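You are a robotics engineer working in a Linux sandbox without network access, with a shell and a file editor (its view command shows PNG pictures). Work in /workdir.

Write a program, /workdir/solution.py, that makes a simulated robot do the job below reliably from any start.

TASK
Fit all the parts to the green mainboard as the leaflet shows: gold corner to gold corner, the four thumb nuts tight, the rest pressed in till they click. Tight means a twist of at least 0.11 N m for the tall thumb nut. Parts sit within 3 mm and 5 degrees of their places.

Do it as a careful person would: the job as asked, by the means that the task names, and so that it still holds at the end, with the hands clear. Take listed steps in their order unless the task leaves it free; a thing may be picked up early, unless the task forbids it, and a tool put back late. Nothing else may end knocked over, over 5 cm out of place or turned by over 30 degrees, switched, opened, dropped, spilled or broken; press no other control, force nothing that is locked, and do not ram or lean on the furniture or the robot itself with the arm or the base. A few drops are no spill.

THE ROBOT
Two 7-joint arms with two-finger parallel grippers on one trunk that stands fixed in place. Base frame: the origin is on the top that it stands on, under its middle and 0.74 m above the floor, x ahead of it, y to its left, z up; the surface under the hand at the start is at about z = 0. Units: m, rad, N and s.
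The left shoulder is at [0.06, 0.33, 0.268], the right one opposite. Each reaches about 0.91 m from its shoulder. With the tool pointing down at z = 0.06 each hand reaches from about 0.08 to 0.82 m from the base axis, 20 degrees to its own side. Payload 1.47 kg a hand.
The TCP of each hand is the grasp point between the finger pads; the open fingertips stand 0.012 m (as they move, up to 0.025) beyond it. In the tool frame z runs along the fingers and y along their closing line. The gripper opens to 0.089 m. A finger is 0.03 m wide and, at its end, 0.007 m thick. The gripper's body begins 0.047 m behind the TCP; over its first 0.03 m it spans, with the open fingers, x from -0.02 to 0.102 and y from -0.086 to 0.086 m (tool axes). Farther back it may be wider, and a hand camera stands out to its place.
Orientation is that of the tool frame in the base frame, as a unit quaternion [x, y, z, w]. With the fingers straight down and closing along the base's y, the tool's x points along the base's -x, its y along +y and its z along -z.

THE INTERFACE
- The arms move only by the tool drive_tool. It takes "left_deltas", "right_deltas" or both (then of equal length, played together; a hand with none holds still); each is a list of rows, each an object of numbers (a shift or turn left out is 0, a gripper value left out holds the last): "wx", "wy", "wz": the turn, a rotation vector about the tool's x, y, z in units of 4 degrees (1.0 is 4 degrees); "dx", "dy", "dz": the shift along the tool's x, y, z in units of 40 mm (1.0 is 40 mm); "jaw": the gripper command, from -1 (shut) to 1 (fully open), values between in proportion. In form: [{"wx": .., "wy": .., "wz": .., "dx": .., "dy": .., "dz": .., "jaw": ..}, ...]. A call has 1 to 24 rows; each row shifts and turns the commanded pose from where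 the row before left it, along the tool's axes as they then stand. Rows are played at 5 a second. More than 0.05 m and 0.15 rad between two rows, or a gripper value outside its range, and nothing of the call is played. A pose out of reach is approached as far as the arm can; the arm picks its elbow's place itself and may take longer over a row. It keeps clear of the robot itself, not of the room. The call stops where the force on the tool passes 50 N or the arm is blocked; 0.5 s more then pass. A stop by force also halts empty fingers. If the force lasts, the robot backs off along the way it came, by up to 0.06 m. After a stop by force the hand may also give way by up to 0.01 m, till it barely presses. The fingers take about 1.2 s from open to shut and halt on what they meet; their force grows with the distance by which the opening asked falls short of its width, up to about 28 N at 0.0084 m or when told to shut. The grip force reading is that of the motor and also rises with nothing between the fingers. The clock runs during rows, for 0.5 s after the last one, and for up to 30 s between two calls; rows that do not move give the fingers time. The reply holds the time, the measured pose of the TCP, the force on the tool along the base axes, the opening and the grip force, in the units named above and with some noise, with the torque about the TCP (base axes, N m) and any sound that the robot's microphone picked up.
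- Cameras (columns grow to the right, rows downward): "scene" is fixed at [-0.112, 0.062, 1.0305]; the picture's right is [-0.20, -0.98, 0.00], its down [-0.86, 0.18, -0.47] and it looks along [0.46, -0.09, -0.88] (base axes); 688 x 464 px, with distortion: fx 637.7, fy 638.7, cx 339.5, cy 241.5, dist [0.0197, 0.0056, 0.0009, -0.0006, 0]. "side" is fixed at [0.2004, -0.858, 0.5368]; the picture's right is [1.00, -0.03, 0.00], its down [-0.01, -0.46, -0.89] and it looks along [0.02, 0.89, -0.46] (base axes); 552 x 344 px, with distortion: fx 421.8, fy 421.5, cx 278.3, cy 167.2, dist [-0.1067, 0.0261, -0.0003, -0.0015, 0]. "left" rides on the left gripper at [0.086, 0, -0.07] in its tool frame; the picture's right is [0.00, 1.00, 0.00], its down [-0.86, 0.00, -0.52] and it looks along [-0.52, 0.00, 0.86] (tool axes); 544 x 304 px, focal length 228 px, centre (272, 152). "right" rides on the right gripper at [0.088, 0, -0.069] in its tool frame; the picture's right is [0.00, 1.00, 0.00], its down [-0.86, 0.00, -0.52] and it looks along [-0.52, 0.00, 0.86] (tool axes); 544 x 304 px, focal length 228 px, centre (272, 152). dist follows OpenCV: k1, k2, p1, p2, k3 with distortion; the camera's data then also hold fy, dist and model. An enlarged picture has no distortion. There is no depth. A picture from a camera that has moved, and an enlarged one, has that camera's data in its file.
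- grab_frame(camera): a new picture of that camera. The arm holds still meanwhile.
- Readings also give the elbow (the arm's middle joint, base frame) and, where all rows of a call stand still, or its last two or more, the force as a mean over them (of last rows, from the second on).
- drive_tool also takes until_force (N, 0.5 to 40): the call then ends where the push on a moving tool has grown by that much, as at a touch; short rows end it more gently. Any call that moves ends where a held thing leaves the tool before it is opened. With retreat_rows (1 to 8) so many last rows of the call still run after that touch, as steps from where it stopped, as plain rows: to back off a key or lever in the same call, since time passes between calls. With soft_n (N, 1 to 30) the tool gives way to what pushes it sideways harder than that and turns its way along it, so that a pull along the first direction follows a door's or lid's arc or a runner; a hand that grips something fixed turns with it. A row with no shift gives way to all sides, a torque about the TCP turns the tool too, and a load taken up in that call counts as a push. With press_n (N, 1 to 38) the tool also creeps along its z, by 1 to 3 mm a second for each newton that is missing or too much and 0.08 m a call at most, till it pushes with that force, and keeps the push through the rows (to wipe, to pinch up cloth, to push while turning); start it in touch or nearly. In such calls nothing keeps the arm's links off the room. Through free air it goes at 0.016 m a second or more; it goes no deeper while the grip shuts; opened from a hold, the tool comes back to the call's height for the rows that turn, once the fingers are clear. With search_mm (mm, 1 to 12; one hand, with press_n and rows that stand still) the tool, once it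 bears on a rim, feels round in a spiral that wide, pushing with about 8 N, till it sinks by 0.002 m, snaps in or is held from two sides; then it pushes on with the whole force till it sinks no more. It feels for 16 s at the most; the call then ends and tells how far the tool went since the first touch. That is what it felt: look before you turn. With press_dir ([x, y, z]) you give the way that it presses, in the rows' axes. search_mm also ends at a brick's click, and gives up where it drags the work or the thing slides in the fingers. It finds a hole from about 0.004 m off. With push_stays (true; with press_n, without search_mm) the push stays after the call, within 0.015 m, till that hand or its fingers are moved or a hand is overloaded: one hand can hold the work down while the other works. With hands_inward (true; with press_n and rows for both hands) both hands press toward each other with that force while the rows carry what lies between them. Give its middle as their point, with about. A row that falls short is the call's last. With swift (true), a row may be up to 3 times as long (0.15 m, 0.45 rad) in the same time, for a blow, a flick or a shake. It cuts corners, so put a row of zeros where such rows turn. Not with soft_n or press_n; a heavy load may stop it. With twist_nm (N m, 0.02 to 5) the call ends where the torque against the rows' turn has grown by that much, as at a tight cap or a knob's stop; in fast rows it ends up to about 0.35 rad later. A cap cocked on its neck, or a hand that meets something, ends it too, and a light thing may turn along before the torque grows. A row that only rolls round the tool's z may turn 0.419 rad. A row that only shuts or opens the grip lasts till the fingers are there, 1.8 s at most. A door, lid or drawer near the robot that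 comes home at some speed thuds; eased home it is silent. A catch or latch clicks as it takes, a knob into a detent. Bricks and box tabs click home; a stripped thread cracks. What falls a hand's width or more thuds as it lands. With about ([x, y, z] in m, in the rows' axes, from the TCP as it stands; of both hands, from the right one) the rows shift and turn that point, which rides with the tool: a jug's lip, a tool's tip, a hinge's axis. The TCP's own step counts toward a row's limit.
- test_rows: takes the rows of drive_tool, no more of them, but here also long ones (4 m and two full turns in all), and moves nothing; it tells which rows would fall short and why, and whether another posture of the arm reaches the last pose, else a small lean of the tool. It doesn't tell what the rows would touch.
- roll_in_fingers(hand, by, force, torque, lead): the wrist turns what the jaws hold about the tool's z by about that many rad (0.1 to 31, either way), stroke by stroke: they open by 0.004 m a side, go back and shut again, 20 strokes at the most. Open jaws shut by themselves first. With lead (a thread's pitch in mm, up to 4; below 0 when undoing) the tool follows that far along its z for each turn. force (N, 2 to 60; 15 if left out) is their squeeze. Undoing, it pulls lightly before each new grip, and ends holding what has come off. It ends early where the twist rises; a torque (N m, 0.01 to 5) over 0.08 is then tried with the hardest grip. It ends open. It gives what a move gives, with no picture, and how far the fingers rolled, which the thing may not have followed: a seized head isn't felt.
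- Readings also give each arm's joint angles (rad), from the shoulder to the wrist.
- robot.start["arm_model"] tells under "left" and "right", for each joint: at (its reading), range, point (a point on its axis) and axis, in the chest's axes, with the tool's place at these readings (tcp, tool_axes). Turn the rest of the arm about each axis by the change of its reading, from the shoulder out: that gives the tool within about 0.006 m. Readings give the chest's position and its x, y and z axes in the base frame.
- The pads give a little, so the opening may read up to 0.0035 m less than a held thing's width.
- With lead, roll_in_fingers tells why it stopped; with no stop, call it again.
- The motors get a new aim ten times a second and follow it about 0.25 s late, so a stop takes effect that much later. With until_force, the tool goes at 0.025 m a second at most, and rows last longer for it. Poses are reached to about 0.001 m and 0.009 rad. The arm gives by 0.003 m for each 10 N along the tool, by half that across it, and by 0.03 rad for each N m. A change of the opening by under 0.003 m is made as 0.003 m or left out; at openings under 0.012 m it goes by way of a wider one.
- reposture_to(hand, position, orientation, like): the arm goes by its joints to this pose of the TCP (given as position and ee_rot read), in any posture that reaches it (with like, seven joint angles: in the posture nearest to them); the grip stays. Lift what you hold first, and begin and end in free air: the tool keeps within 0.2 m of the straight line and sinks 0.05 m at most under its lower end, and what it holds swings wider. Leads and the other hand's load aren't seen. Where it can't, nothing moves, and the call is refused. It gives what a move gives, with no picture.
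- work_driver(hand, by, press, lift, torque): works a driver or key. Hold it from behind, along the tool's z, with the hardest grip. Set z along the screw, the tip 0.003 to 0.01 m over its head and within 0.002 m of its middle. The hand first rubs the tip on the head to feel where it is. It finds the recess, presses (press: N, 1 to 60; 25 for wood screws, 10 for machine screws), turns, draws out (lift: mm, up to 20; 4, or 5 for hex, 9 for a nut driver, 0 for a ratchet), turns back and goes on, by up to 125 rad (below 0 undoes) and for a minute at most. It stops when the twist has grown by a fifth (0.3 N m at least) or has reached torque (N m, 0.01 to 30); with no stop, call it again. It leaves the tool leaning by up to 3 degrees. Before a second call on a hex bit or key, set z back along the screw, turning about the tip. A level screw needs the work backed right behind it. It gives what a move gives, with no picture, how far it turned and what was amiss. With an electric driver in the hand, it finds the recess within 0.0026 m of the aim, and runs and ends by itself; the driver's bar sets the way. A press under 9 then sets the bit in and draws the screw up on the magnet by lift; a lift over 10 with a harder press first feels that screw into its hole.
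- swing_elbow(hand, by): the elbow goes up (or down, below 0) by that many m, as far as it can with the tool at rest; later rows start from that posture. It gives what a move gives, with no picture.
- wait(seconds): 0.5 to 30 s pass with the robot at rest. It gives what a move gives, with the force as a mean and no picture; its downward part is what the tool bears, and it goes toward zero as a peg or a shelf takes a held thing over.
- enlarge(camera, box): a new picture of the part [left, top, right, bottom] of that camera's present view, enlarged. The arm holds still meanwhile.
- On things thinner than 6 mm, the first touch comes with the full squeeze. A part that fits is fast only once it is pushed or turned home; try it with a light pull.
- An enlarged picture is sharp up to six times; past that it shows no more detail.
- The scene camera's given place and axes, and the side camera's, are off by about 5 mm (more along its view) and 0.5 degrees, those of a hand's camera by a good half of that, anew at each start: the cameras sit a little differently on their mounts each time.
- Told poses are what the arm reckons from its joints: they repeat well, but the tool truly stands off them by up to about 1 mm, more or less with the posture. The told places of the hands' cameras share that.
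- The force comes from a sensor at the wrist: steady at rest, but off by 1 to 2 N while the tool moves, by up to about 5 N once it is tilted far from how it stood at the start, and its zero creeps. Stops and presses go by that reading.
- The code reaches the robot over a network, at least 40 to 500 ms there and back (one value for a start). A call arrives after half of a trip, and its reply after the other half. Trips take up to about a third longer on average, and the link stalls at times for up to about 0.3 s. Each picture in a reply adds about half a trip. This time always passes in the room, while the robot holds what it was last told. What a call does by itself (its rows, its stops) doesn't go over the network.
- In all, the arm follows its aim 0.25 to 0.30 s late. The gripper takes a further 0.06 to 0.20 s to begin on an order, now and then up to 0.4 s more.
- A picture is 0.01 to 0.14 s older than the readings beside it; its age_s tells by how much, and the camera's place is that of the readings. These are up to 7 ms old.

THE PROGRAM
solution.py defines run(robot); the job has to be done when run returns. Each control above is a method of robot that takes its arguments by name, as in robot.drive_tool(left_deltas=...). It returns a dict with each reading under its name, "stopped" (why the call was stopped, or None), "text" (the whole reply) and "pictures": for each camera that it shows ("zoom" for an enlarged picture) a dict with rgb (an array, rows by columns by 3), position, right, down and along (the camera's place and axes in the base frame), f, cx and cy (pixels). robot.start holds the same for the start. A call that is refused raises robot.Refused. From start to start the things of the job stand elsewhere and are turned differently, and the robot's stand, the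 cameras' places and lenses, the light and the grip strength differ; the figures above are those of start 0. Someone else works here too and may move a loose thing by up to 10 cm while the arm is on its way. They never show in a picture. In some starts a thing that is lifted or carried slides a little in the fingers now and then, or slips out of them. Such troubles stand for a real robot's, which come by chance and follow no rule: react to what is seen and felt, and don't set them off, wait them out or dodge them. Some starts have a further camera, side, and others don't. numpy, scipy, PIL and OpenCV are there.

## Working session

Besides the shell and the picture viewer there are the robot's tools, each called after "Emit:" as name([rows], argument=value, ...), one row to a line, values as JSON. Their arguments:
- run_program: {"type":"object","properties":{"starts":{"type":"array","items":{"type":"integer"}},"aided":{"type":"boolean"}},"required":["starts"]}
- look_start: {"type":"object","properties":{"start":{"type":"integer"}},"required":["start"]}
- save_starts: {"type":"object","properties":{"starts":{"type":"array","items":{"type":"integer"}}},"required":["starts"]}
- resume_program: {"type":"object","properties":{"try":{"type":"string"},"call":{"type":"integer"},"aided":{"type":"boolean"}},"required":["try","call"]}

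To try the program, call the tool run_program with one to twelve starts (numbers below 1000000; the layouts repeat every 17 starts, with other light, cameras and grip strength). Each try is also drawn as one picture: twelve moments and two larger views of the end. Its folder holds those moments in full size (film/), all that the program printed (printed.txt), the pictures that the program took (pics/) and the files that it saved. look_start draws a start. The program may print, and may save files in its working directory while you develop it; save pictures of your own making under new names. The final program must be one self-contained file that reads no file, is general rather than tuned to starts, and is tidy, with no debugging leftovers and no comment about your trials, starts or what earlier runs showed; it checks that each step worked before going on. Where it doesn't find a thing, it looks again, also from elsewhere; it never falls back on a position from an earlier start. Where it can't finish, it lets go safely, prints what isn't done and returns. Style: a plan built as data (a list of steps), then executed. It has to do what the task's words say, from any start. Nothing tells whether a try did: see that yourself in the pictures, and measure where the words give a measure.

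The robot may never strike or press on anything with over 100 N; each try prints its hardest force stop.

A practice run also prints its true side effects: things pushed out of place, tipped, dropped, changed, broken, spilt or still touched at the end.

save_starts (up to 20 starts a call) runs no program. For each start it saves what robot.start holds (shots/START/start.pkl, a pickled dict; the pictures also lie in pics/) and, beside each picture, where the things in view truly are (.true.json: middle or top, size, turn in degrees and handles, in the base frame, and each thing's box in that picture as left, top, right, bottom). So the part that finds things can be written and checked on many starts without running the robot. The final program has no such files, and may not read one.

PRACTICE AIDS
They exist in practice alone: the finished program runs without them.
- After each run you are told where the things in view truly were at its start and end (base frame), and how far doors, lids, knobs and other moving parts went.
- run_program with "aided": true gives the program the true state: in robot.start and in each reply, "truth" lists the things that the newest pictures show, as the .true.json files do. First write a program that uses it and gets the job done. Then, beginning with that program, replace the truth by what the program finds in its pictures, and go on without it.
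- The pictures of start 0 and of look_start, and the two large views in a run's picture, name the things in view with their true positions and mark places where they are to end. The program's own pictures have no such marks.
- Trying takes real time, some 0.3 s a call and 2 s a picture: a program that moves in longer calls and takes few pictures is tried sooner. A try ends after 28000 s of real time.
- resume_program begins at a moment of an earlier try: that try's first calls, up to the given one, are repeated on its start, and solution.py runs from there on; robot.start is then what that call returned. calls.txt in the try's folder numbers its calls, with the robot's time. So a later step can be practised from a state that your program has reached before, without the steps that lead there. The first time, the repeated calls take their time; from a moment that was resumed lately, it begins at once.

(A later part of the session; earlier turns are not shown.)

```bash
cd /workdir; ls; wc -l src/*; head -c 600 solution.py; tail -50 dev/stress.py
```

```text
audit.py
ba.py
build.py
cal.pkl
cal14.pkl
d_beep.py
d_board.py
d_cu.py
d_fix.py
d_key.py
d_parts.py
dev
dims.py
ed.py
fake.py
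geo.py
go.sh
lg.sh
lib.py
log.txt
mont.py
mounts.pkl
pics
runs
shots
show.py
solution.py
src
src_bak_019
src_bak_021
src_bak_023
src_bak_024
src_ctx3
start0
t_all.py
t_balls.py
t_beep.py
t_board.py
t_cal.py
t_cand.py
t_col.py
t_dry.py
t_dry2.py
t_env.py
t_ep.py
t_events.py
t_false.py
t_fk.py
t_fview.py
t_g.py
t_grip.py
t_lab.py
t_leaf.py
t_m.py
t_merit.py
t_ov.py
t_pin.py
t_plan.py
t_push.py
t_route.py
t_scan.py
t_scan2.py
t_scanv.py
t_sink.py
t_tr.py
t_v.py
truth.py
v
views.py
    15 src/00_head.py
   343 src/10_geometry.py
   129 src/20_arm.py
   335 src/30_vision.py
   246 src/40_models.py
   406 src/50_hands.py
    70 src/60_looking.py
   103 src/62_survey.py
   323 src/64_finding.py
   319 src/70_grasps.py
   236 src/80_handling.py
   216 src/85_fitting.py
    83 src/90_run.py
  2824 total
import heapq
import itertools
import re
from contextlib import suppress
from copy import copy
from dataclasses import dataclass, replace
from functools import cached_property, lru_cache, partial
from types import SimpleNamespace

import cv2
import numpy as np
from scipy.optimize import least_squares
from scipy.sparse.csgraph import dijkstra
from scipy.spatial import KDTree
from scipy.spatial.transform import Rotation


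# ---------------------------------------------------------------------------
# Geometry. Lengths are in mm throughout; poses are 4 x 4 matrices.
# -----------------------------# dev only: let go of parts on purpose, to practise the recovery
DROP=dict(rng=None,at=None,done=set()); P_DROP=0.8
def drop(hand):
    DROP['at']=None; part=hand.held; say('DROP',part.kind.name,bf(part.pose)); hand.held=None
    hand.set_opening(min(hand.span+10,89)); hand.slide(hand.aim,rest=4); hand.bench.lose(part); raise Setback(f'the {part.kind.name} was let go')
_pick,_withdraw,_swing,_fit_part=pick_up,Hand.withdraw,Hand.swing,fit_part
def fit_part(bench,step):
    DROP['step']=PLAN.index(step); DROP['at']=None; _fit_part(bench,step)
def pick_up(grasp):
    hand=grasp.hand
    if DROP['rng'] is None: DROP['rng']=np.random.default_rng(int(abs(hand.bench.cameras['scene']['position'][0])*1e6))
    r=DROP['rng']; at=None
    if DROP['step'] not in DROP['done']:
        DROP['done'].add(DROP['step'])
        if r.random()<P_DROP: at=r.choice(['low','high','swing'],p=[.15,.35,.5])
    DROP['at']=at; _pick(grasp)
    if at=='high': drop(hand)
def withdraw(self,*a,**k):
    if self.held and DROP['at']=='low': drop(self)
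    return _withdraw(self,*a,**k)
def swing(self,goal,*a,**k):
    if self.held and DROP['at']=='swing':
        DROP['at']=None; _swing(self,self.joints+DROP['rng'].uniform(.15,.9)*(goal-self.joints)); drop(self)
    return _swing(self,goal,*a,**k)
Hand.withdraw,Hand.swing=withdraw,swing
```

Emit:
run_program(starts=[85,88,90,91,93,94,95,96,97,98], aided=true)

```text
start 85: the program ran to its end; ended at 1849 s after 966 calls; force stops 0; side effects: none; picture: runs/024_start85/film.png
truly, at the start (base frame, m): copper heat sink middle [0.164, -0.264, 0.017], turned 95.0 degrees; new processor middle [0.24, 0.299, 0.024], turned -90.0 degrees; tall thumb nut middle [0.271, -0.314, 0.015], turned -42.0 degrees; tall thumb nut middle [0.203, -0.19, 0.02], turned 176.0 degrees; tall thumb nut middle [0.163, -0.057, 0.009], turned -141.0 degrees; tall thumb nut middle [0.251, -0.204, 0.02], turned 10.0 degrees; red memory stick middle [0.272, 0.172, 0.028], turned -90.0 degrees; red memory stick middle [0.272, 0.2, 0.028], turned -90.0 degrees; red memory stick middle [0.272, 0.228, 0.028], turned -90.0 degrees; red memory stick middle [0.272, 0.256, 0.028], turned -90.0 degrees; graphics card middle [0.373, 0.24, 0.047], turned -90.0 degrees; network card middle [0.448, 0.299, 0.02], turned 5.0 degrees; narrow heat sink middle [0.333, -0.175, 0.016], turned -13.0 degrees; blue heat sink middle [0.345, -0.264, 0.02], turned -90.0 degrees; boot module middle [0.405, -0.164, 0.031], turned -90.0 degrees; security module middle [0.438, -0.245, 0.015], turned 121.0 degrees
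truly, at the end (base frame, m): copper heat sink middle [0.279, -0.021, 0.051], turned 90.0 degrees; tall thumb nut middle [0.271, -0.315, 0.015], turned -43.0 degrees; tall thumb nut middle [0.203, -0.19, 0.02], turned 176.0 degrees; tall thumb nut middle [0.163, -0.057, 0.009], turned -141.0 degrees; tall thumb nut middle [0.251, 0.012, 0.064], turned 91.0 degrees; red memory stick middle [0.282, 0.066, 0.045], turned -90.0 degrees; red memory stick middle [0.272, 0.2, 0.028], turned -90.0 degrees; red memory stick middle [0.262, 0.228, 0.031], turned -90.0 degrees; red memory stick middle [0.282, 0.042, 0.045], turned -90.0 degrees; graphics card middle [0.35, -0.04, 0.065], turned -90.0 degrees; network card middle [0.389, -0.073, 0.059], turned -90.0 degrees; narrow heat sink middle [0.221, -0.022, 0.04], turned 90.0 degrees; blue heat sink middle [0.386, 0.06, 0.039], turned -90.0 degrees; boot module middle [0.376, 0.109, 0.048], turned 90.0 degrees; security module middle [0.417, -0.042, 0.045], turned 91.0 degrees; licence key middle [0.414, 0.005, 0.052], turned -92.0 degrees
setback: the processor was let go
setback: the processor is not where it was seen
setback: the blue heat sink was let go
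setback: the narrow heat sink was let go
setback: the thumb nut was let go
setback: the thumb nut is not where it was seen
setback: the thumb nut is not where it was seen
setback: the memory stick was let go
setback: the fingers did not get round the memory stick
setback: no room for the left hand to come near
setback: the fingers did not get round the memory stick
setback: the security module was let go
setback: the licence key was let go
setback: the fingers did not get round the licence key
setback: the boot module was let go
setback: the graphics card was let go
setback: the graphics card had to be moved to a place with more room
failed [] clock 1848.7 cpu 279 MB 385

start 88: the program ran to its end; ended at 2346 s after 1160 calls; force stops 0; side effects: none; picture: runs/024_start88/film.png
truly, at the start (base frame, m): copper heat sink middle [0.209, -0.158, 0.027], turned 89.0 degrees; new processor middle [0.19, 0.349, 0.024], turned -90.0 degrees; tall thumb nut middle [0.102, 0.01, 0.009], turned -118.0 degrees; tall thumb nut middle [0.121, -0.111, 0.009], turned -116.0 degrees; tall thumb nut middle [0.118, -0.074, 0.01], turned -128.0 degrees; tall thumb nut middle [0.234, -0.28, 0.013], turned -107.0 degrees; red memory stick middle [0.222, 0.222, 0.028], turned -90.0 degrees; red memory stick middle [0.222, 0.25, 0.028], turned -90.0 degrees; red memory stick middle [0.222, 0.278, 0.028], turned -90.0 degrees; red memory stick middle [0.222, 0.306, 0.028], turned -90.0 degrees; graphics card middle [0.323, 0.29, 0.047], turned -90.0 degrees; network card middle [0.371, 0.286, 0.042], turned -90.0 degrees; narrow heat sink middle [0.295, -0.134, 0.021], turned -90.0 degrees; blue heat sink middle [0.293, -0.23, 0.02], turned -115.0 degrees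; boot module middle [0.355, -0.114, 0.031], turned -90.0 degrees; security module middle [0.322, -0.162, 0.015], turned 104.0 degrees
truly, at the end (base frame, m): copper heat sink middle [0.229, 0.028, 0.051], turned 90.0 degrees; new processor middle [0.23, 0.028, 0.034], turned -90.0 degrees; tall thumb nut middle [0.102, 0.01, 0.009], turned -118.0 degrees; tall thumb nut middle [0.201, 0.062, 0.064], turned 53.0 degrees; tall thumb nut middle [0.118, -0.074, 0.01], turned -128.0 degrees; tall thumb nut middle [0.232, -0.28, 0.013], turned -168.0 degrees; red memory stick middle [0.232, 0.092, 0.045], turned -90.0 degrees; red memory stick middle [0.232, 0.116, 0.045], turned -90.0 degrees; red memory stick middle [0.222, 0.278, 0.028], turned -90.0 degrees; red memory stick middle [0.222, 0.306, 0.028], turned -90.0 degrees; graphics card middle [0.3, 0.009, 0.064], turned -90.0 degrees; network card middle [0.339, -0.023, 0.059], turned -90.0 degrees; narrow heat sink middle [0.171, 0.028, 0.04], turned -90.0 degrees; blue heat sink middle [0.336, 0.11, 0.039], turned -90.0 degrees; boot module middle [0.325, 0.159, 0.049], turned -92.0 degrees; security module middle [0.367, 0.008, 0.044], turned -88.0 degrees
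setback: the processor was let go
setback: the blue heat sink was let go
setback: the blue heat sink is not where it was seen
setback: the blue heat sink is not where it was seen
setback: the thumb nut was let go
setback: the memory stick was let go
setback: the memory stick was let go
setback: the security module was let go
setback: the licence key was let go
setback: the beeper was let go
setback: the beeper has been put down, to be taken anew
setback: the fingers did not get round the beeper
setback: the beeper slipped out of the fingers
setback: the fingers cannot get at the beeper
setback: the fingers cannot get at the beeper
setback: the boot module was let go
setback: the beeper is not where it was seen
setback: the beeper is not where it was seen
setback: the beeper slipped out of the fingers
setback: the graphics card was let go
setback: the network card was let go
failed [] clock 2346.1 cpu 335 MB 417

start 90: the program ran to its end; ended at 2925 s after 1464 calls; force stops 0; side effects: none; picture: runs/024_start90/film.png
truly, at the start (base frame, m): copper heat sink middle [0.215, -0.138, 0.027], turned -90.0 degrees; new processor middle [0.19, 0.349, 0.024], turned -90.0 degrees; tall thumb nut middle [0.135, -0.128, 0.013], turned 148.0 degrees; tall thumb nut middle [0.117, -0.242, 0.009], turned -2.0 degrees; tall thumb nut middle [0.195, -0.229, 0.02], turned -147.0 degrees; tall thumb nut middle [0.125, -0.194, 0.009], turned 49.0 degrees; red memory stick middle [0.222, 0.222, 0.028], turned -90.0 degrees; red memory stick middle [0.222, 0.25, 0.028], turned -90.0 degrees; red memory stick middle [0.222, 0.278, 0.028], turned -90.0 degrees; red memory stick middle [0.222, 0.306, 0.028], turned -90.0 degrees; graphics card middle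 [0.323, 0.29, 0.047], turned -90.0 degrees; network card middle [0.371, 0.286, 0.042], turned -90.0 degrees; narrow heat sink middle [0.3, -0.216, 0.016], turned 63.0 degrees; blue heat sink middle [0.405, -0.2, 0.017], turned -50.0 degrees; boot module middle [0.355, -0.114, 0.031], turned -90.0 degrees; security module middle [0.326, -0.108, 0.015], turned -159.0 degrees
truly, at the end (base frame, m): copper heat sink middle [0.229, 0.029, 0.051], turned -90.0 degrees; new processor middle [0.23, 0.028, 0.034], turned -90.0 degrees; tall thumb nut middle [0.134, -0.13, 0.013], turned -157.0 degrees; tall thumb nut middle [0.117, -0.242, 0.009], turned -2.0 degrees; tall thumb nut middle [0.201, 0.062, 0.064], turned -98.0 degrees; tall thumb nut middle [0.125, -0.194, 0.009], turned 49.0 degrees; red memory stick middle [0.232, 0.092, 0.045], turned -90.0 degrees; red memory stick middle [0.232, 0.116, 0.045], turned -90.0 degrees; red memory stick middle [0.222, 0.278, 0.028], turned -90.0 degrees; red memory stick middle [0.222, 0.306, 0.028], turned -90.0 degrees; graphics card middle [0.3, 0.01, 0.065], turned -90.0 degrees; network card middle [0.411, 0.058, 0.012], turned -89.0 degrees; narrow heat sink middle [0.171, 0.028, 0.04], turned -90.0 degrees; blue heat sink middle [0.336, 0.11, 0.039], turned -90.0 degrees; boot module middle [0.446, 0.022, 0.014], turned -179.0 degrees; security module middle [0.367, 0.008, 0.044], turned 91.0 degrees
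setback: the processor was let go
setback: the processor has been put down, to be taken anew
setback: the blue heat sink was let go
setback: the narrow heat sink was let go
setback: the narrow heat sink is not where it was seen
setback: the copper heat sink was let go
setback: the thumb nut was let go
setback: the memory stick was let go
setback: the fingers did not get round the security module
setback: the fingers did not get round the security module
setback: the licence key was let go
setback: the beeper was let go
setback: the beeper has been put down, to be taken anew
setback: the boot module was let go
setback: the boot module is not where it was seen
setback: the boot module is not where it was seen
setback: the boot module is not where it was seen
setback: the boot module is not where it was seen
setback: the boot module is not where it was seen
setback: the boot module is not where it was seen
setback: the boot module is not where it was seen
setback: the boot module is not where it was seen
setback: the right camera cannot get a view
setback: the right camera cannot get a view
setback: the right camera cannot get a view
setback: the graphics card was let go
setback: the graphics card had to be moved to a place with more room
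setback: the network card was let go
setback: the fingers cannot get at the network card
setback: the fingers cannot get at the network card
setback: the network card is not where it was seen
setback: the network card is not to be found
setback: the fingers cannot get at the network card
setback: the fingers cannot get at the network card
setback: the network card is not where it was seen
setback: the network card is not to be found
setback: the fingers cannot get at the network card
setback: the fingers cannot get at the network card
setback: the network card is not where it was seen
failed [15, 17] clock 2925.0 cpu 495 MB 494

start 91: the program ran to its end; ended at 4677 s after 2510 calls; force stops 0; side effects: none; picture: runs/024_start91/film.png
truly, at the start (base frame, m): copper heat sink middle [0.101, -0.19, 0.017], turned 48.0 degrees; new processor middle [0.19, 0.349, 0.024], turned -90.0 degrees; tall thumb nut middle [0.217, -0.164, 0.02], turned 169.0 degrees; tall thumb nut middle [0.21, -0.283, 0.009], turned -178.0 degrees; tall thumb nut middle [0.095, -0.023, 0.009], turned 51.0 degrees; tall thumb nut middle [0.193, -0.108, 0.02], turned -133.0 degrees; red memory stick middle [0.222, 0.222, 0.028], turned -90.0 degrees; red memory stick middle [0.222, 0.25, 0.028], turned -90.0 degrees; red memory stick middle [0.222, 0.278, 0.028], turned -90.0 degrees; red memory stick middle [0.222, 0.306, 0.028], turned -90.0 degrees; graphics card middle [0.323, 0.29, 0.047], turned -90.0 degrees; network card middle [0.371, 0.286, 0.042], turned -90.0 degrees; narrow heat sink middle [0.295, -0.134, 0.021], turned -90.0 degrees; blue heat sink middle [0.295, -0.214, 0.02], turned -90.0 degrees; boot module middle [0.355, -0.114, 0.031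], turned -90.0 degrees; security module middle [0.407, -0.223, 0.011], turned 61.0 degrees
truly, at the end (base frame, m): copper heat sink middle [0.229, 0.029, 0.051], turned -90.0 degrees; new processor middle [0.29, 0.206, 0.023], turned -90.0 degrees; tall thumb nut middle [0.201, 0.062, 0.064], turned 38.0 degrees; tall thumb nut middle [0.21, -0.283, 0.009], turned -178.0 degrees; tall thumb nut middle [0.095, -0.023, 0.009], turned 51.0 degrees; tall thumb nut middle [0.193, -0.108, 0.02], turned -133.0 degrees; red memory stick middle [0.222, 0.226, 0.028], turned -90.0 degrees; red memory stick middle [0.222, 0.25, 0.028], turned -90.0 degrees; red memory stick middle [0.232, 0.116, 0.045], turned -90.0 degrees; red memory stick middle [0.232, 0.092, 0.045], turned -90.0 degrees; graphics card middle [0.275, 0.152, 0.057], turned -47.0 degrees; network card middle [0.339, -0.023, 0.059], turned -90.0 degrees; narrow heat sink middle [0.171, 0.028, 0.04], turned 91.0 degrees; blue heat sink middle [0.336, 0.11, 0.039], turned 90.0 degrees; boot module middle [0.325, 0.16, 0.049], turned -92.0 degrees; security module middle [0.367, 0.008, 0.044], turned 89.0 degrees
setback: the processor was let go
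setback: the fingers did not get round the processor
setback: the fingers did not get round the processor
setback: the processor is not where it was seen
setback: the processor is not where it was seen
setback: the processor is not where it was seen
setback: the left camera cannot get a view
setback: the left camera cannot get a view
setback: the left camera cannot get a view
setback: the left camera cannot get a view
setback: the left camera cannot get a view
setback: the left camera cannot get a view
setback: the blue heat sink was let go
setback: the fingers did not get round the narrow heat sink
setback: the narrow heat sink is not where it was seen
setback: the copper heat sink was let go
setback: the thumb nut was let go
setback: the memory stick was let go
setback: the memory stick was let go
setback: the licence key was let go
setback: the beeper was let go
setback: the fingers did not get round the beeper
setback: the fingers did not get round the beeper
setback: the beeper is not where it was seen
setback: the beeper is not where it was seen
setback: the beeper is not where it was seen
setback: the boot module was let go
setback: the beeper is not where it was seen
setback: the beeper is not where it was seen
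setback: the beeper is not where it was seen
setback: the beeper is not where it was seen
setback: the beeper is not where it was seen
setback: the beeper is not where it was seen
setback: the graphics card was let go
setback: the graphics card is not where it was seen
setback: the graphics card is not to be found
setback: the graphics card is not to be found
setback: the graphics card is not to be found
setback: the graphics card is not to be found
setback: the network card was let go
setback: the network card is not where it was seen
setback: the graphics card is not to be found
setback: the graphics card is not to be found
setback: the graphics card is not to be found
setback: the graphics card is not to be found
setback: the graphics card is not to be found
setback: the graphics card is not to be found
failed [0, 14, 16] clock 4677.2 cpu 618 MB 478

start 93: the program ran to its end; ended at 2022 s after 1035 calls; force stops 0; side effects: none; picture: runs/024_start93/film.png
truly, at the start (base frame, m): copper heat sink middle [0.177, -0.193, 0.021], turned 56.0 degrees; new processor middle [0.24, 0.299, 0.024], turned -90.0 degrees; tall thumb nut middle [0.146, -0.3, 0.009], turned 86.0 degrees; tall thumb nut middle [0.139, -0.054, 0.009], turned 41.0 degrees; tall thumb nut middle [0.241, -0.294, 0.02], turned -136.0 degrees; tall thumb nut middle [0.164, -0.006, 0.009], turned 165.0 degrees; red memory stick middle [0.272, 0.172, 0.028], turned -90.0 degrees; red memory stick middle [0.272, 0.2, 0.028], turned -90.0 degrees; red memory stick middle [0.272, 0.228, 0.028], turned -90.0 degrees; red memory stick middle [0.272, 0.256, 0.028], turned -90.0 degrees; graphics card middle [0.373, 0.24, 0.047], turned -90.0 degrees; network card middle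 [0.453, 0.294, 0.018], turned 109.0 degrees; narrow heat sink middle [0.458, -0.179, 0.006], turned -90.0 degrees; blue heat sink middle [0.345, -0.264, 0.02], turned -90.0 degrees; boot module middle [0.405, -0.164, 0.031], turned -90.0 degrees; security module middle [0.454, -0.29, 0.01], turned -101.0 degrees
truly, at the end (base frame, m): copper heat sink middle [0.279, -0.021, 0.051], turned 90.0 degrees; tall thumb nut middle [0.146, -0.3, 0.009], turned 86.0 degrees; tall thumb nut middle [0.139, -0.054, 0.009], turned 41.0 degrees; tall thumb nut middle [0.251, 0.013, 0.064], turned 134.0 degrees; tall thumb nut middle [0.166, -0.008, 0.009], turned -141.0 degrees; red memory stick middle [0.282, 0.067, 0.045], turned -90.0 degrees; red memory stick middle [0.272, 0.204, 0.028], turned -90.0 degrees; red memory stick middle [0.262, 0.245, 0.021], turned -90.0 degrees; red memory stick middle [0.282, 0.043, 0.045], turned -90.0 degrees; graphics card middle [0.35, -0.04, 0.064], turned -90.0 degrees; network card middle [0.331, 0.169, 0.03], turned 28.0 degrees; narrow heat sink middle [0.221, -0.021, 0.04], turned 90.0 degrees; blue heat sink middle [0.386, 0.061, 0.039], turned -90.0 degrees; boot module middle [0.375, 0.109, 0.048], turned 90.0 degrees; security module middle [0.417, -0.042, 0.044], turned 89.0 degrees; licence key middle [0.414, 0.004, 0.052], turned -88.0 degrees
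setback: the processor was let go
setback: the blue heat sink was let go
setback: the part has turned in the fingers
setback: the copper heat sink was let go
setback: the thumb nut was let go
setback: the memory stick was let go
setback: the fingers did not get round the memory stick
setback: the security module slipped out of the fingers
setback: the licence key was let go
setback: the beeper was let go
setback: the boot module was let go
setback: the boot module has shifted in the fingers
setback: the boot module has shifted in the fingers
setback: the boot module has been put down, to be taken anew
setback: the graphics card was let go
setback: the fingers cannot get at the graphics card
setback: the graphics card had to be moved to a place with more room
setback: the graphics card is no longer as it was seen
setback: the network card was let go
setback: the fingers cannot get at the network card
setback: the fingers cannot get at the network card
setback: the fingers cannot get at the network card
setback: the fingers cannot get at the network card
setback: the network card is not where it was seen
setback: the fingers cannot get at the network card
setback: the fingers cannot get at the network card
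setback: the fingers cannot get at the network card
setback: the network card is not where it was seen
setback: the fingers cannot get at the network card
setback: the fingers cannot get at the network card
failed [17] clock 2022.4 cpu 332 MB 405

start 94: the program ran to its end; ended at 2528 s after 1119 calls; force stops 0; side effects: none; picture: runs/024_start94/film.png
truly, at the start (base frame, m): copper heat sink middle [0.215, -0.138, 0.027], turned -90.0 degrees; new processor middle [0.19, 0.349, 0.024], turned -90.0 degrees; tall thumb nut middle [0.229, -0.215, 0.02], turned -104.0 degrees; tall thumb nut middle [0.121, -0.185, 0.009], turned -54.0 degrees; tall thumb nut middle [0.138, -0.23, 0.02], turned -109.0 degrees; tall thumb nut middle [0.092, -0.141, 0.009], turned 8.0 degrees; red memory stick middle [0.222, 0.222, 0.028], turned -90.0 degrees; red memory stick middle [0.222, 0.25, 0.028], turned -90.0 degrees; red memory stick middle [0.222, 0.278, 0.028], turned -90.0 degrees; red memory stick middle [0.222, 0.306, 0.028], turned -90.0 degrees; graphics card middle [0.324, 0.29, 0.047], turned -90.0 degrees; network card middle [0.371, 0.286, 0.042], turned -90.0 degrees; narrow heat sink middle [0.409, -0.134, 0.012], turned -61.0 degrees; blue heat sink middle [0.295, -0.214, 0.02], turned -90.0 degrees; boot module middle [0.355, -0.114, 0.031], turned -90.0 degrees; security module middle [0.316, -0.114, 0.015], turned 29.0 degrees
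truly, at the end (base frame, m): copper heat sink middle [0.23, 0.029, 0.051], turned -90.0 degrees; tall thumb nut middle [0.201, 0.062, 0.064], turned -29.0 degrees; tall thumb nut middle [0.121, -0.185, 0.009], turned -54.0 degrees; tall thumb nut middle [0.139, -0.23, 0.02], turned -109.0 degrees; tall thumb nut middle [0.159, -0.141, 0.02], turned 83.0 degrees; red memory stick middle [0.232, 0.116, 0.045], turned -90.0 degrees; red memory stick middle [0.232, 0.092, 0.045], turned -90.0 degrees; red memory stick middle [0.222, 0.279, 0.028], turned -90.0 degrees; red memory stick middle [0.222, 0.306, 0.028], turned -90.0 degrees; graphics card middle [0.301, 0.01, 0.064], turned -90.0 degrees; network card middle [0.339, -0.023, 0.059], turned -90.0 degrees; narrow heat sink middle [0.412, -0.134, 0.011], turned -67.0 degrees; blue heat sink middle [0.336, 0.11, 0.039], turned -90.0 degrees; boot module middle [0.326, 0.159, 0.048], turned -90.0 degrees; security module middle [0.367, 0.008, 0.045], turned -89.0 degrees; licence key middle [0.364, 0.054, 0.052], turned -89.0 degrees
setback: the blue heat sink was let go
setback: the narrow heat sink was let go
setback: the narrow heat sink is not where it was seen
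setback: the narrow heat sink is not where it was seen
setback: the narrow heat sink is not where it was seen
setback: the narrow heat sink is not where it was seen
setback: the narrow heat sink is not where it was seen
setback: the narrow heat sink is not where it was seen
setback: the narrow heat sink is not where it was seen
setback: the narrow heat sink is not where it was seen
setback: the narrow heat sink is not where it was seen
setback: the narrow heat sink is not where it was seen
setback: the narrow heat sink is not where it was seen
setback: the copper heat sink was let go
setback: the thumb nut was let go
setback: no room for the right hand to come near
setback: no room for the right hand to come near
setback: the memory stick was let go
setback: the memory stick was let go
setback: the security module was let go
setback: the beeper does not go in
setback: the beeper has been put down, to be taken anew
setback: the boot module was let go
setback: the graphics card was let go
setback: the network card was let go
failed [2] clock 2527.6 cpu 361 MB 412

start 95: the program ran to its end; ended at 2312 s after 1252 calls; force stops 0; side effects: none; picture: runs/024_start95/film.png
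truly, at the start (base frame, m): copper heat sink middle [0.265, -0.238, 0.027], turned -90.0 degrees; new processor middle [0.24, 0.249, 0.024], turned -90.0 degrees; tall thumb nut middle [0.167, -0.282, 0.009], turned 4.0 degrees; tall thumb nut middle [0.238, -0.321, 0.02], turned 117.0 degrees; tall thumb nut middle [0.285, -0.306, 0.031], turned -90.0 degrees; tall thumb nut middle [0.159, -0.341, 0.009], turned 168.0 degrees; red memory stick middle [0.272, 0.122, 0.028], turned -90.0 degrees; red memory stick middle [0.272, 0.15, 0.028], turned -90.0 degrees; red memory stick middle [0.272, 0.178, 0.028], turned -90.0 degrees; red memory stick middle [0.272, 0.206, 0.028], turned -90.0 degrees; graphics card middle [0.373, 0.19, 0.047], turned -90.0 degrees; network card middle [0.48, 0.187, 0.01], turned -114.0 degrees; narrow heat sink middle [0.451, -0.312, 0.014], turned -110.0 degrees; blue heat sink middle [0.347, -0.235, 0.02], turned -55.0 degrees; boot module middle [0.405, -0.214, 0.031], turned -90.0 degrees; security module middle [0.452, -0.205, 0.012], turned 91.0 degrees
truly, at the end (base frame, m): copper heat sink middle [0.279, -0.072, 0.051], turned -90.0 degrees; tall thumb nut middle [0.251, -0.037, 0.064], turned 95.0 degrees; tall thumb nut middle [0.266, -0.329, 0.02], turned 96.0 degrees; tall thumb nut middle [0.183, -0.32, 0.021], turned -56.0 degrees; tall thumb nut middle [0.159, -0.341, 0.009], turned 168.0 degrees; red memory stick middle [0.282, -0.008, 0.045], turned -90.0 degrees; red memory stick middle [0.282, 0.016, 0.045], turned -90.0 degrees; red memory stick middle [0.272, 0.178, 0.028], turned -90.0 degrees; red memory stick middle [0.252, 0.2, 0.021], turned 86.0 degrees; graphics card middle [0.351, -0.09, 0.064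], turned -90.0 degrees; network card middle [0.389, -0.123, 0.059], turned -90.0 degrees; narrow heat sink middle [0.221, -0.071, 0.04], turned 90.0 degrees; blue heat sink middle [0.386, 0.01, 0.039], turned 91.0 degrees; boot module middle [0.376, 0.059, 0.048], turned -90.0 degrees; security module middle [0.417, -0.092, 0.045], turned -88.0 degrees; licence key middle [0.414, -0.046, 0.052], turned -89.0 degrees
setback: the processor was let go
setback: the blue heat sink was let go
setback: the narrow heat sink was let go
setback: the copper heat sink was let go
setback: the thumb nut was let go
setback: the thumb nut is no longer as it was seen
setback: the fingers did not get round the thumb nut
setback: the memory stick was let go
setback: the memory stick was let go
setback: the fingers did not get round the memory stick
setback: the security module was let go
setback: the licence key was let go
setback: the beeper was let go
setback: the beeper has been put down, to be taken anew
setback: the part has turned in the fingers
setback: the part has turned in the fingers
setback: the graphics card was let go
setback: the graphics card is not where it was seen
setback: the graphics card is not where it was seen
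setback: the graphics card is not where it was seen
setback: the graphics card is not where it was seen
setback: the graphics card is not where it was seen
setback: the network card was let go
setback: the fingers did not get round the network card
setback: the fingers did not get round the network card
failed [] clock 2312.3 cpu 412 MB 370

start 96: the program ran to its end; ended at 2729 s after 1432 calls; force stops 0; side effects: none; picture: runs/024_start96/film.png
truly, at the start (base frame, m): copper heat sink middle [0.265, -0.088, 0.027], turned -90.0 degrees; new processor middle [0.24, 0.399, 0.024], turned -90.0 degrees; tall thumb nut middle [0.298, -0.229, 0.01], turned -86.0 degrees; tall thumb nut middle [0.298, -0.156, 0.02], turned 155.0 degrees; tall thumb nut middle [0.134, -0.195, 0.009], turned 116.0 degrees; tall thumb nut middle [0.14, -0.013, 0.009], turned -104.0 degrees; red memory stick middle [0.272, 0.272, 0.028], turned -90.0 degrees; red memory stick middle [0.272, 0.3, 0.028], turned -90.0 degrees; red memory stick middle [0.272, 0.328, 0.028], turned -90.0 degrees; red memory stick middle [0.272, 0.356, 0.028], turned -90.0 degrees; graphics card middle [0.453, 0.413, 0.021], turned 133.0 degrees; network card middle [0.448, 0.294, 0.02], turned 76.0 degrees; narrow heat sink middle [0.367, -0.078, 0.016], turned 60.0 degrees; blue heat sink middle [0.441, -0.15, 0.02], turned 99.0 degrees; boot module middle [0.405, -0.064, 0.031], turned -90.0 degrees; security module middle [0.361, -0.144, 0.015], turned -136.0 degrees
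truly, at the end (base frame, m): copper heat sink middle [0.28, 0.078, 0.051], turned -88.0 degrees; new processor middle [0.28, 0.077, 0.034], turned -90.0 degrees; tall thumb nut middle [0.298, -0.229, 0.01], turned -86.0 degrees; tall thumb nut middle [0.296, -0.153, 0.018], turned 146.0 degrees; tall thumb nut middle [0.134, -0.195, 0.009], turned 116.0 degrees; tall thumb nut middle [0.251, 0.111, 0.064], turned -48.0 degrees; red memory stick middle [0.283, 0.185, 0.038], turned 90.0 degrees; red memory stick middle [0.282, 0.141, 0.045], turned -90.0 degrees; red memory stick middle [0.272, 0.312, 0.021], turned -90.0 degrees; red memory stick middle [0.282, 0.165, 0.045], turned -90.0 degrees; graphics card middle [0.35, 0.059, 0.065], turned -90.0 degrees; network card middle [0.389, 0.026, 0.059], turned -90.0 degrees; narrow heat sink middle [0.221, 0.077, 0.04], turned -90.0 degrees; blue heat sink middle [0.386, 0.16, 0.039], turned -90.0 degrees; boot module middle [0.376, 0.209, 0.048], turned -91.0 degrees; security module middle [0.417, 0.058, 0.045], turned -90.0 degrees
setback: the processor was let go
setback: no room for the right hand to come near
setback: no room for the right hand to come near
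setback: the processor does not sit in its place
setback: the blue heat sink was let go
setback: the narrow heat sink was let go
setback: the narrow heat sink is not where it was seen
setback: the narrow heat sink is not where it was seen
setback: the narrow heat sink is not where it was seen
setback: the narrow heat sink is not where it was seen
setback: the narrow heat sink is not where it was seen
setback: the copper heat sink was let go
setback: no room for the right hand to come near
setback: the thumb nut does not go in
setback: the memory stick was let go
setback: the fingers cannot get at the memory stick
setback: the fingers cannot get at the memory stick
setback: the fingers cannot get at the memory stick
setback: the memory stick is not where it was seen
setback: the memory stick was let go
setback: the fingers cannot get at the memory stick
setback: the fingers cannot get at the memory stick
setback: the fingers cannot get at the memory stick
setback: the memory stick is not where it was seen
setback: the security module was let go
setback: the licence key was let go
setback: the beeper was let go
setback: the network card was let go
setback: the network card has been put down, to be taken anew
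failed [] clock 2728.8 cpu 386 MB 417

start 97: the program ran to its end; ended at 2187 s after 1023 calls; force stops 0; side effects: none; picture: runs/024_start97/film.png
truly, at the start (base frame, m): copper heat sink middle [0.215, -0.138, 0.027], turned -90.0 degrees; new processor middle [0.19, 0.349, 0.024], turned -90.0 degrees; tall thumb nut middle [0.239, -0.241, 0.02], turned -132.0 degrees; tall thumb nut middle [0.089, -0.052, 0.009], turned -118.0 degrees; tall thumb nut middle [0.218, -0.276, 0.013], turned -128.0 degrees; tall thumb nut middle [0.117, -0.172, 0.009], turned -29.0 degrees; red memory stick middle [0.222, 0.222, 0.028], turned -90.0 degrees; red memory stick middle [0.222, 0.25, 0.028], turned -90.0 degrees; red memory stick middle [0.222, 0.278, 0.028], turned -90.0 degrees; red memory stick middle [0.222, 0.306, 0.028], turned -90.0 degrees; graphics card middle [0.323, 0.29, 0.047], turned -90.0 degrees; network card middle [0.389, 0.34, 0.02], turned -41.0 degrees; narrow heat sink middle [0.295, -0.134, 0.021], turned -90.0 degrees; blue heat sink middle [0.393, -0.189, 0.02], turned 70.0 degrees; boot module middle [0.355, -0.114, 0.031], turned -90.0 degrees; security module middle [0.312, -0.193, 0.015], turned -62.0 degrees
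truly, at the end (base frame, m): copper heat sink middle [0.229, 0.029, 0.051], turned -90.0 degrees; tall thumb nut middle [0.241, -0.231, 0.02], turned 41.0 degrees; tall thumb nut middle [0.089, -0.052, 0.009], turned -118.0 degrees; tall thumb nut middle [0.219, -0.278, 0.013], turned -72.0 degrees; tall thumb nut middle [0.201, 0.062, 0.064], turned 20.0 degrees; red memory stick middle [0.232, 0.092, 0.045], turned -90.0 degrees; red memory stick middle [0.232, 0.116, 0.045], turned -90.0 degrees; red memory stick middle [0.222, 0.278, 0.028], turned -90.0 degrees; red memory stick middle [0.222, 0.306, 0.028], turned -90.0 degrees; graphics card middle [0.3, 0.01, 0.064], turned -90.0 degrees; network card middle [0.339, -0.023, 0.059], turned -90.0 degrees; narrow heat sink middle [0.171, 0.028, 0.04], turned -90.0 degrees; blue heat sink middle [0.336, 0.11, 0.039], turned 90.0 degrees; boot module middle [0.326, 0.159, 0.048], turned -89.0 degrees; security module middle [0.366, 0.009, 0.045], turned -90.0 degrees; licence key middle [0.364, 0.054, 0.052], turned -87.0 degrees
setback: the processor was let go
setback: the blue heat sink was let go
setback: the blue heat sink is not where it was seen
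setback: the blue heat sink is not where it was seen
setback: the narrow heat sink was let go
setback: the narrow heat sink is not where it was seen
setback: the narrow heat sink is not where it was seen
setback: the fingers did not get round the narrow heat sink
setback: the copper heat sink was let go
setback: the thumb nut was let go
setback: the memory stick was let go
setback: the security module was let go
setback: the licence key was let go
setback: the beeper slipped out of the fingers
setback: the graphics card was let go
failed [] clock 2186.4 cpu 255 MB 369

start 98: the program ran to its end; ended at 1894 s after 999 calls; force stops 0; side effects: none; picture: runs/024_start98/film.png
truly, at the start (base frame, m): copper heat sink middle [0.146, -0.195, 0.015], turned 110.0 degrees; new processor middle [0.24, 0.399, 0.024], turned -90.0 degrees; tall thumb nut middle [0.245, -0.242, 0.01], turned -66.0 degrees; tall thumb nut middle [0.142, -0.046, 0.009], turned 59.0 degrees; tall thumb nut middle [0.192, -0.052, 0.02], turned 94.0 degrees; tall thumb nut middle [0.272, -0.055, 0.02], turned -169.0 degrees; red memory stick middle [0.272, 0.272, 0.028], turned -90.0 degrees; red memory stick middle [0.272, 0.3, 0.028], turned -90.0 degrees; red memory stick middle [0.272, 0.328, 0.028], turned -90.0 degrees; red memory stick middle [0.272, 0.356, 0.028], turned -90.0 degrees; graphics card middle [0.451, 0.434, 0.019], turned -12.0 degrees; network card middle [0.421, 0.336, 0.042], turned -90.0 degrees; narrow heat sink middle [0.345, -0.084, 0.021], turned -90.0 degrees; blue heat sink middle [0.348, -0.18, 0.02], turned -14.0 degrees; boot module middle [0.405, -0.064, 0.031], turned -90.0 degrees; security module middle [0.432, -0.163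, 0.015], turned 18.0 degrees
truly, at the end (base frame, m): copper heat sink middle [0.279, 0.078, 0.051], turned 90.0 degrees; tall thumb nut middle [0.245, -0.242, 0.01], turned -66.0 degrees; tall thumb nut middle [0.142, -0.046, 0.009], turned 59.0 degrees; tall thumb nut middle [0.192, -0.052, 0.02], turned 94.0 degrees; tall thumb nut middle [0.251, 0.112, 0.064], turned -106.0 degrees; red memory stick middle [0.272, 0.258, 0.021], turned -94.0 degrees; red memory stick middle [0.282, 0.142, 0.045], turned -90.0 degrees; red memory stick middle [0.282, 0.166, 0.045], turned -90.0 degrees; red memory stick middle [0.281, 0.36, 0.021], turned -82.0 degrees; graphics card middle [0.35, 0.06, 0.064], turned -90.0 degrees; network card middle [0.389, 0.027, 0.059], turned -90.0 degrees; narrow heat sink middle [0.221, 0.078, 0.04], turned -90.0 degrees; blue heat sink middle [0.386, 0.16, 0.039], turned 90.0 degrees; boot module middle [0.376, 0.209, 0.048], turned -90.0 degrees; security module middle [0.417, 0.058, 0.044], turned 91.0 degrees; licence key middle [0.414, 0.104, 0.052], turned -92.0 degrees
setback: the processor was let go
setback: the blue heat sink was let go
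setback: the narrow heat sink was let go
setback: the memory stick was let go
setback: the fingers cannot get at the memory stick
setback: the memory stick was let go
setback: the security module was let go
setback: the security module slipped out of the fingers
setback: the security module had to be moved to a place with more room
setback: the licence key was let go
setback: the beeper was let go
setback: the boot module was let go
setback: the network card was let go
failed [] clock 1894.0 cpu 217 MB 340
```

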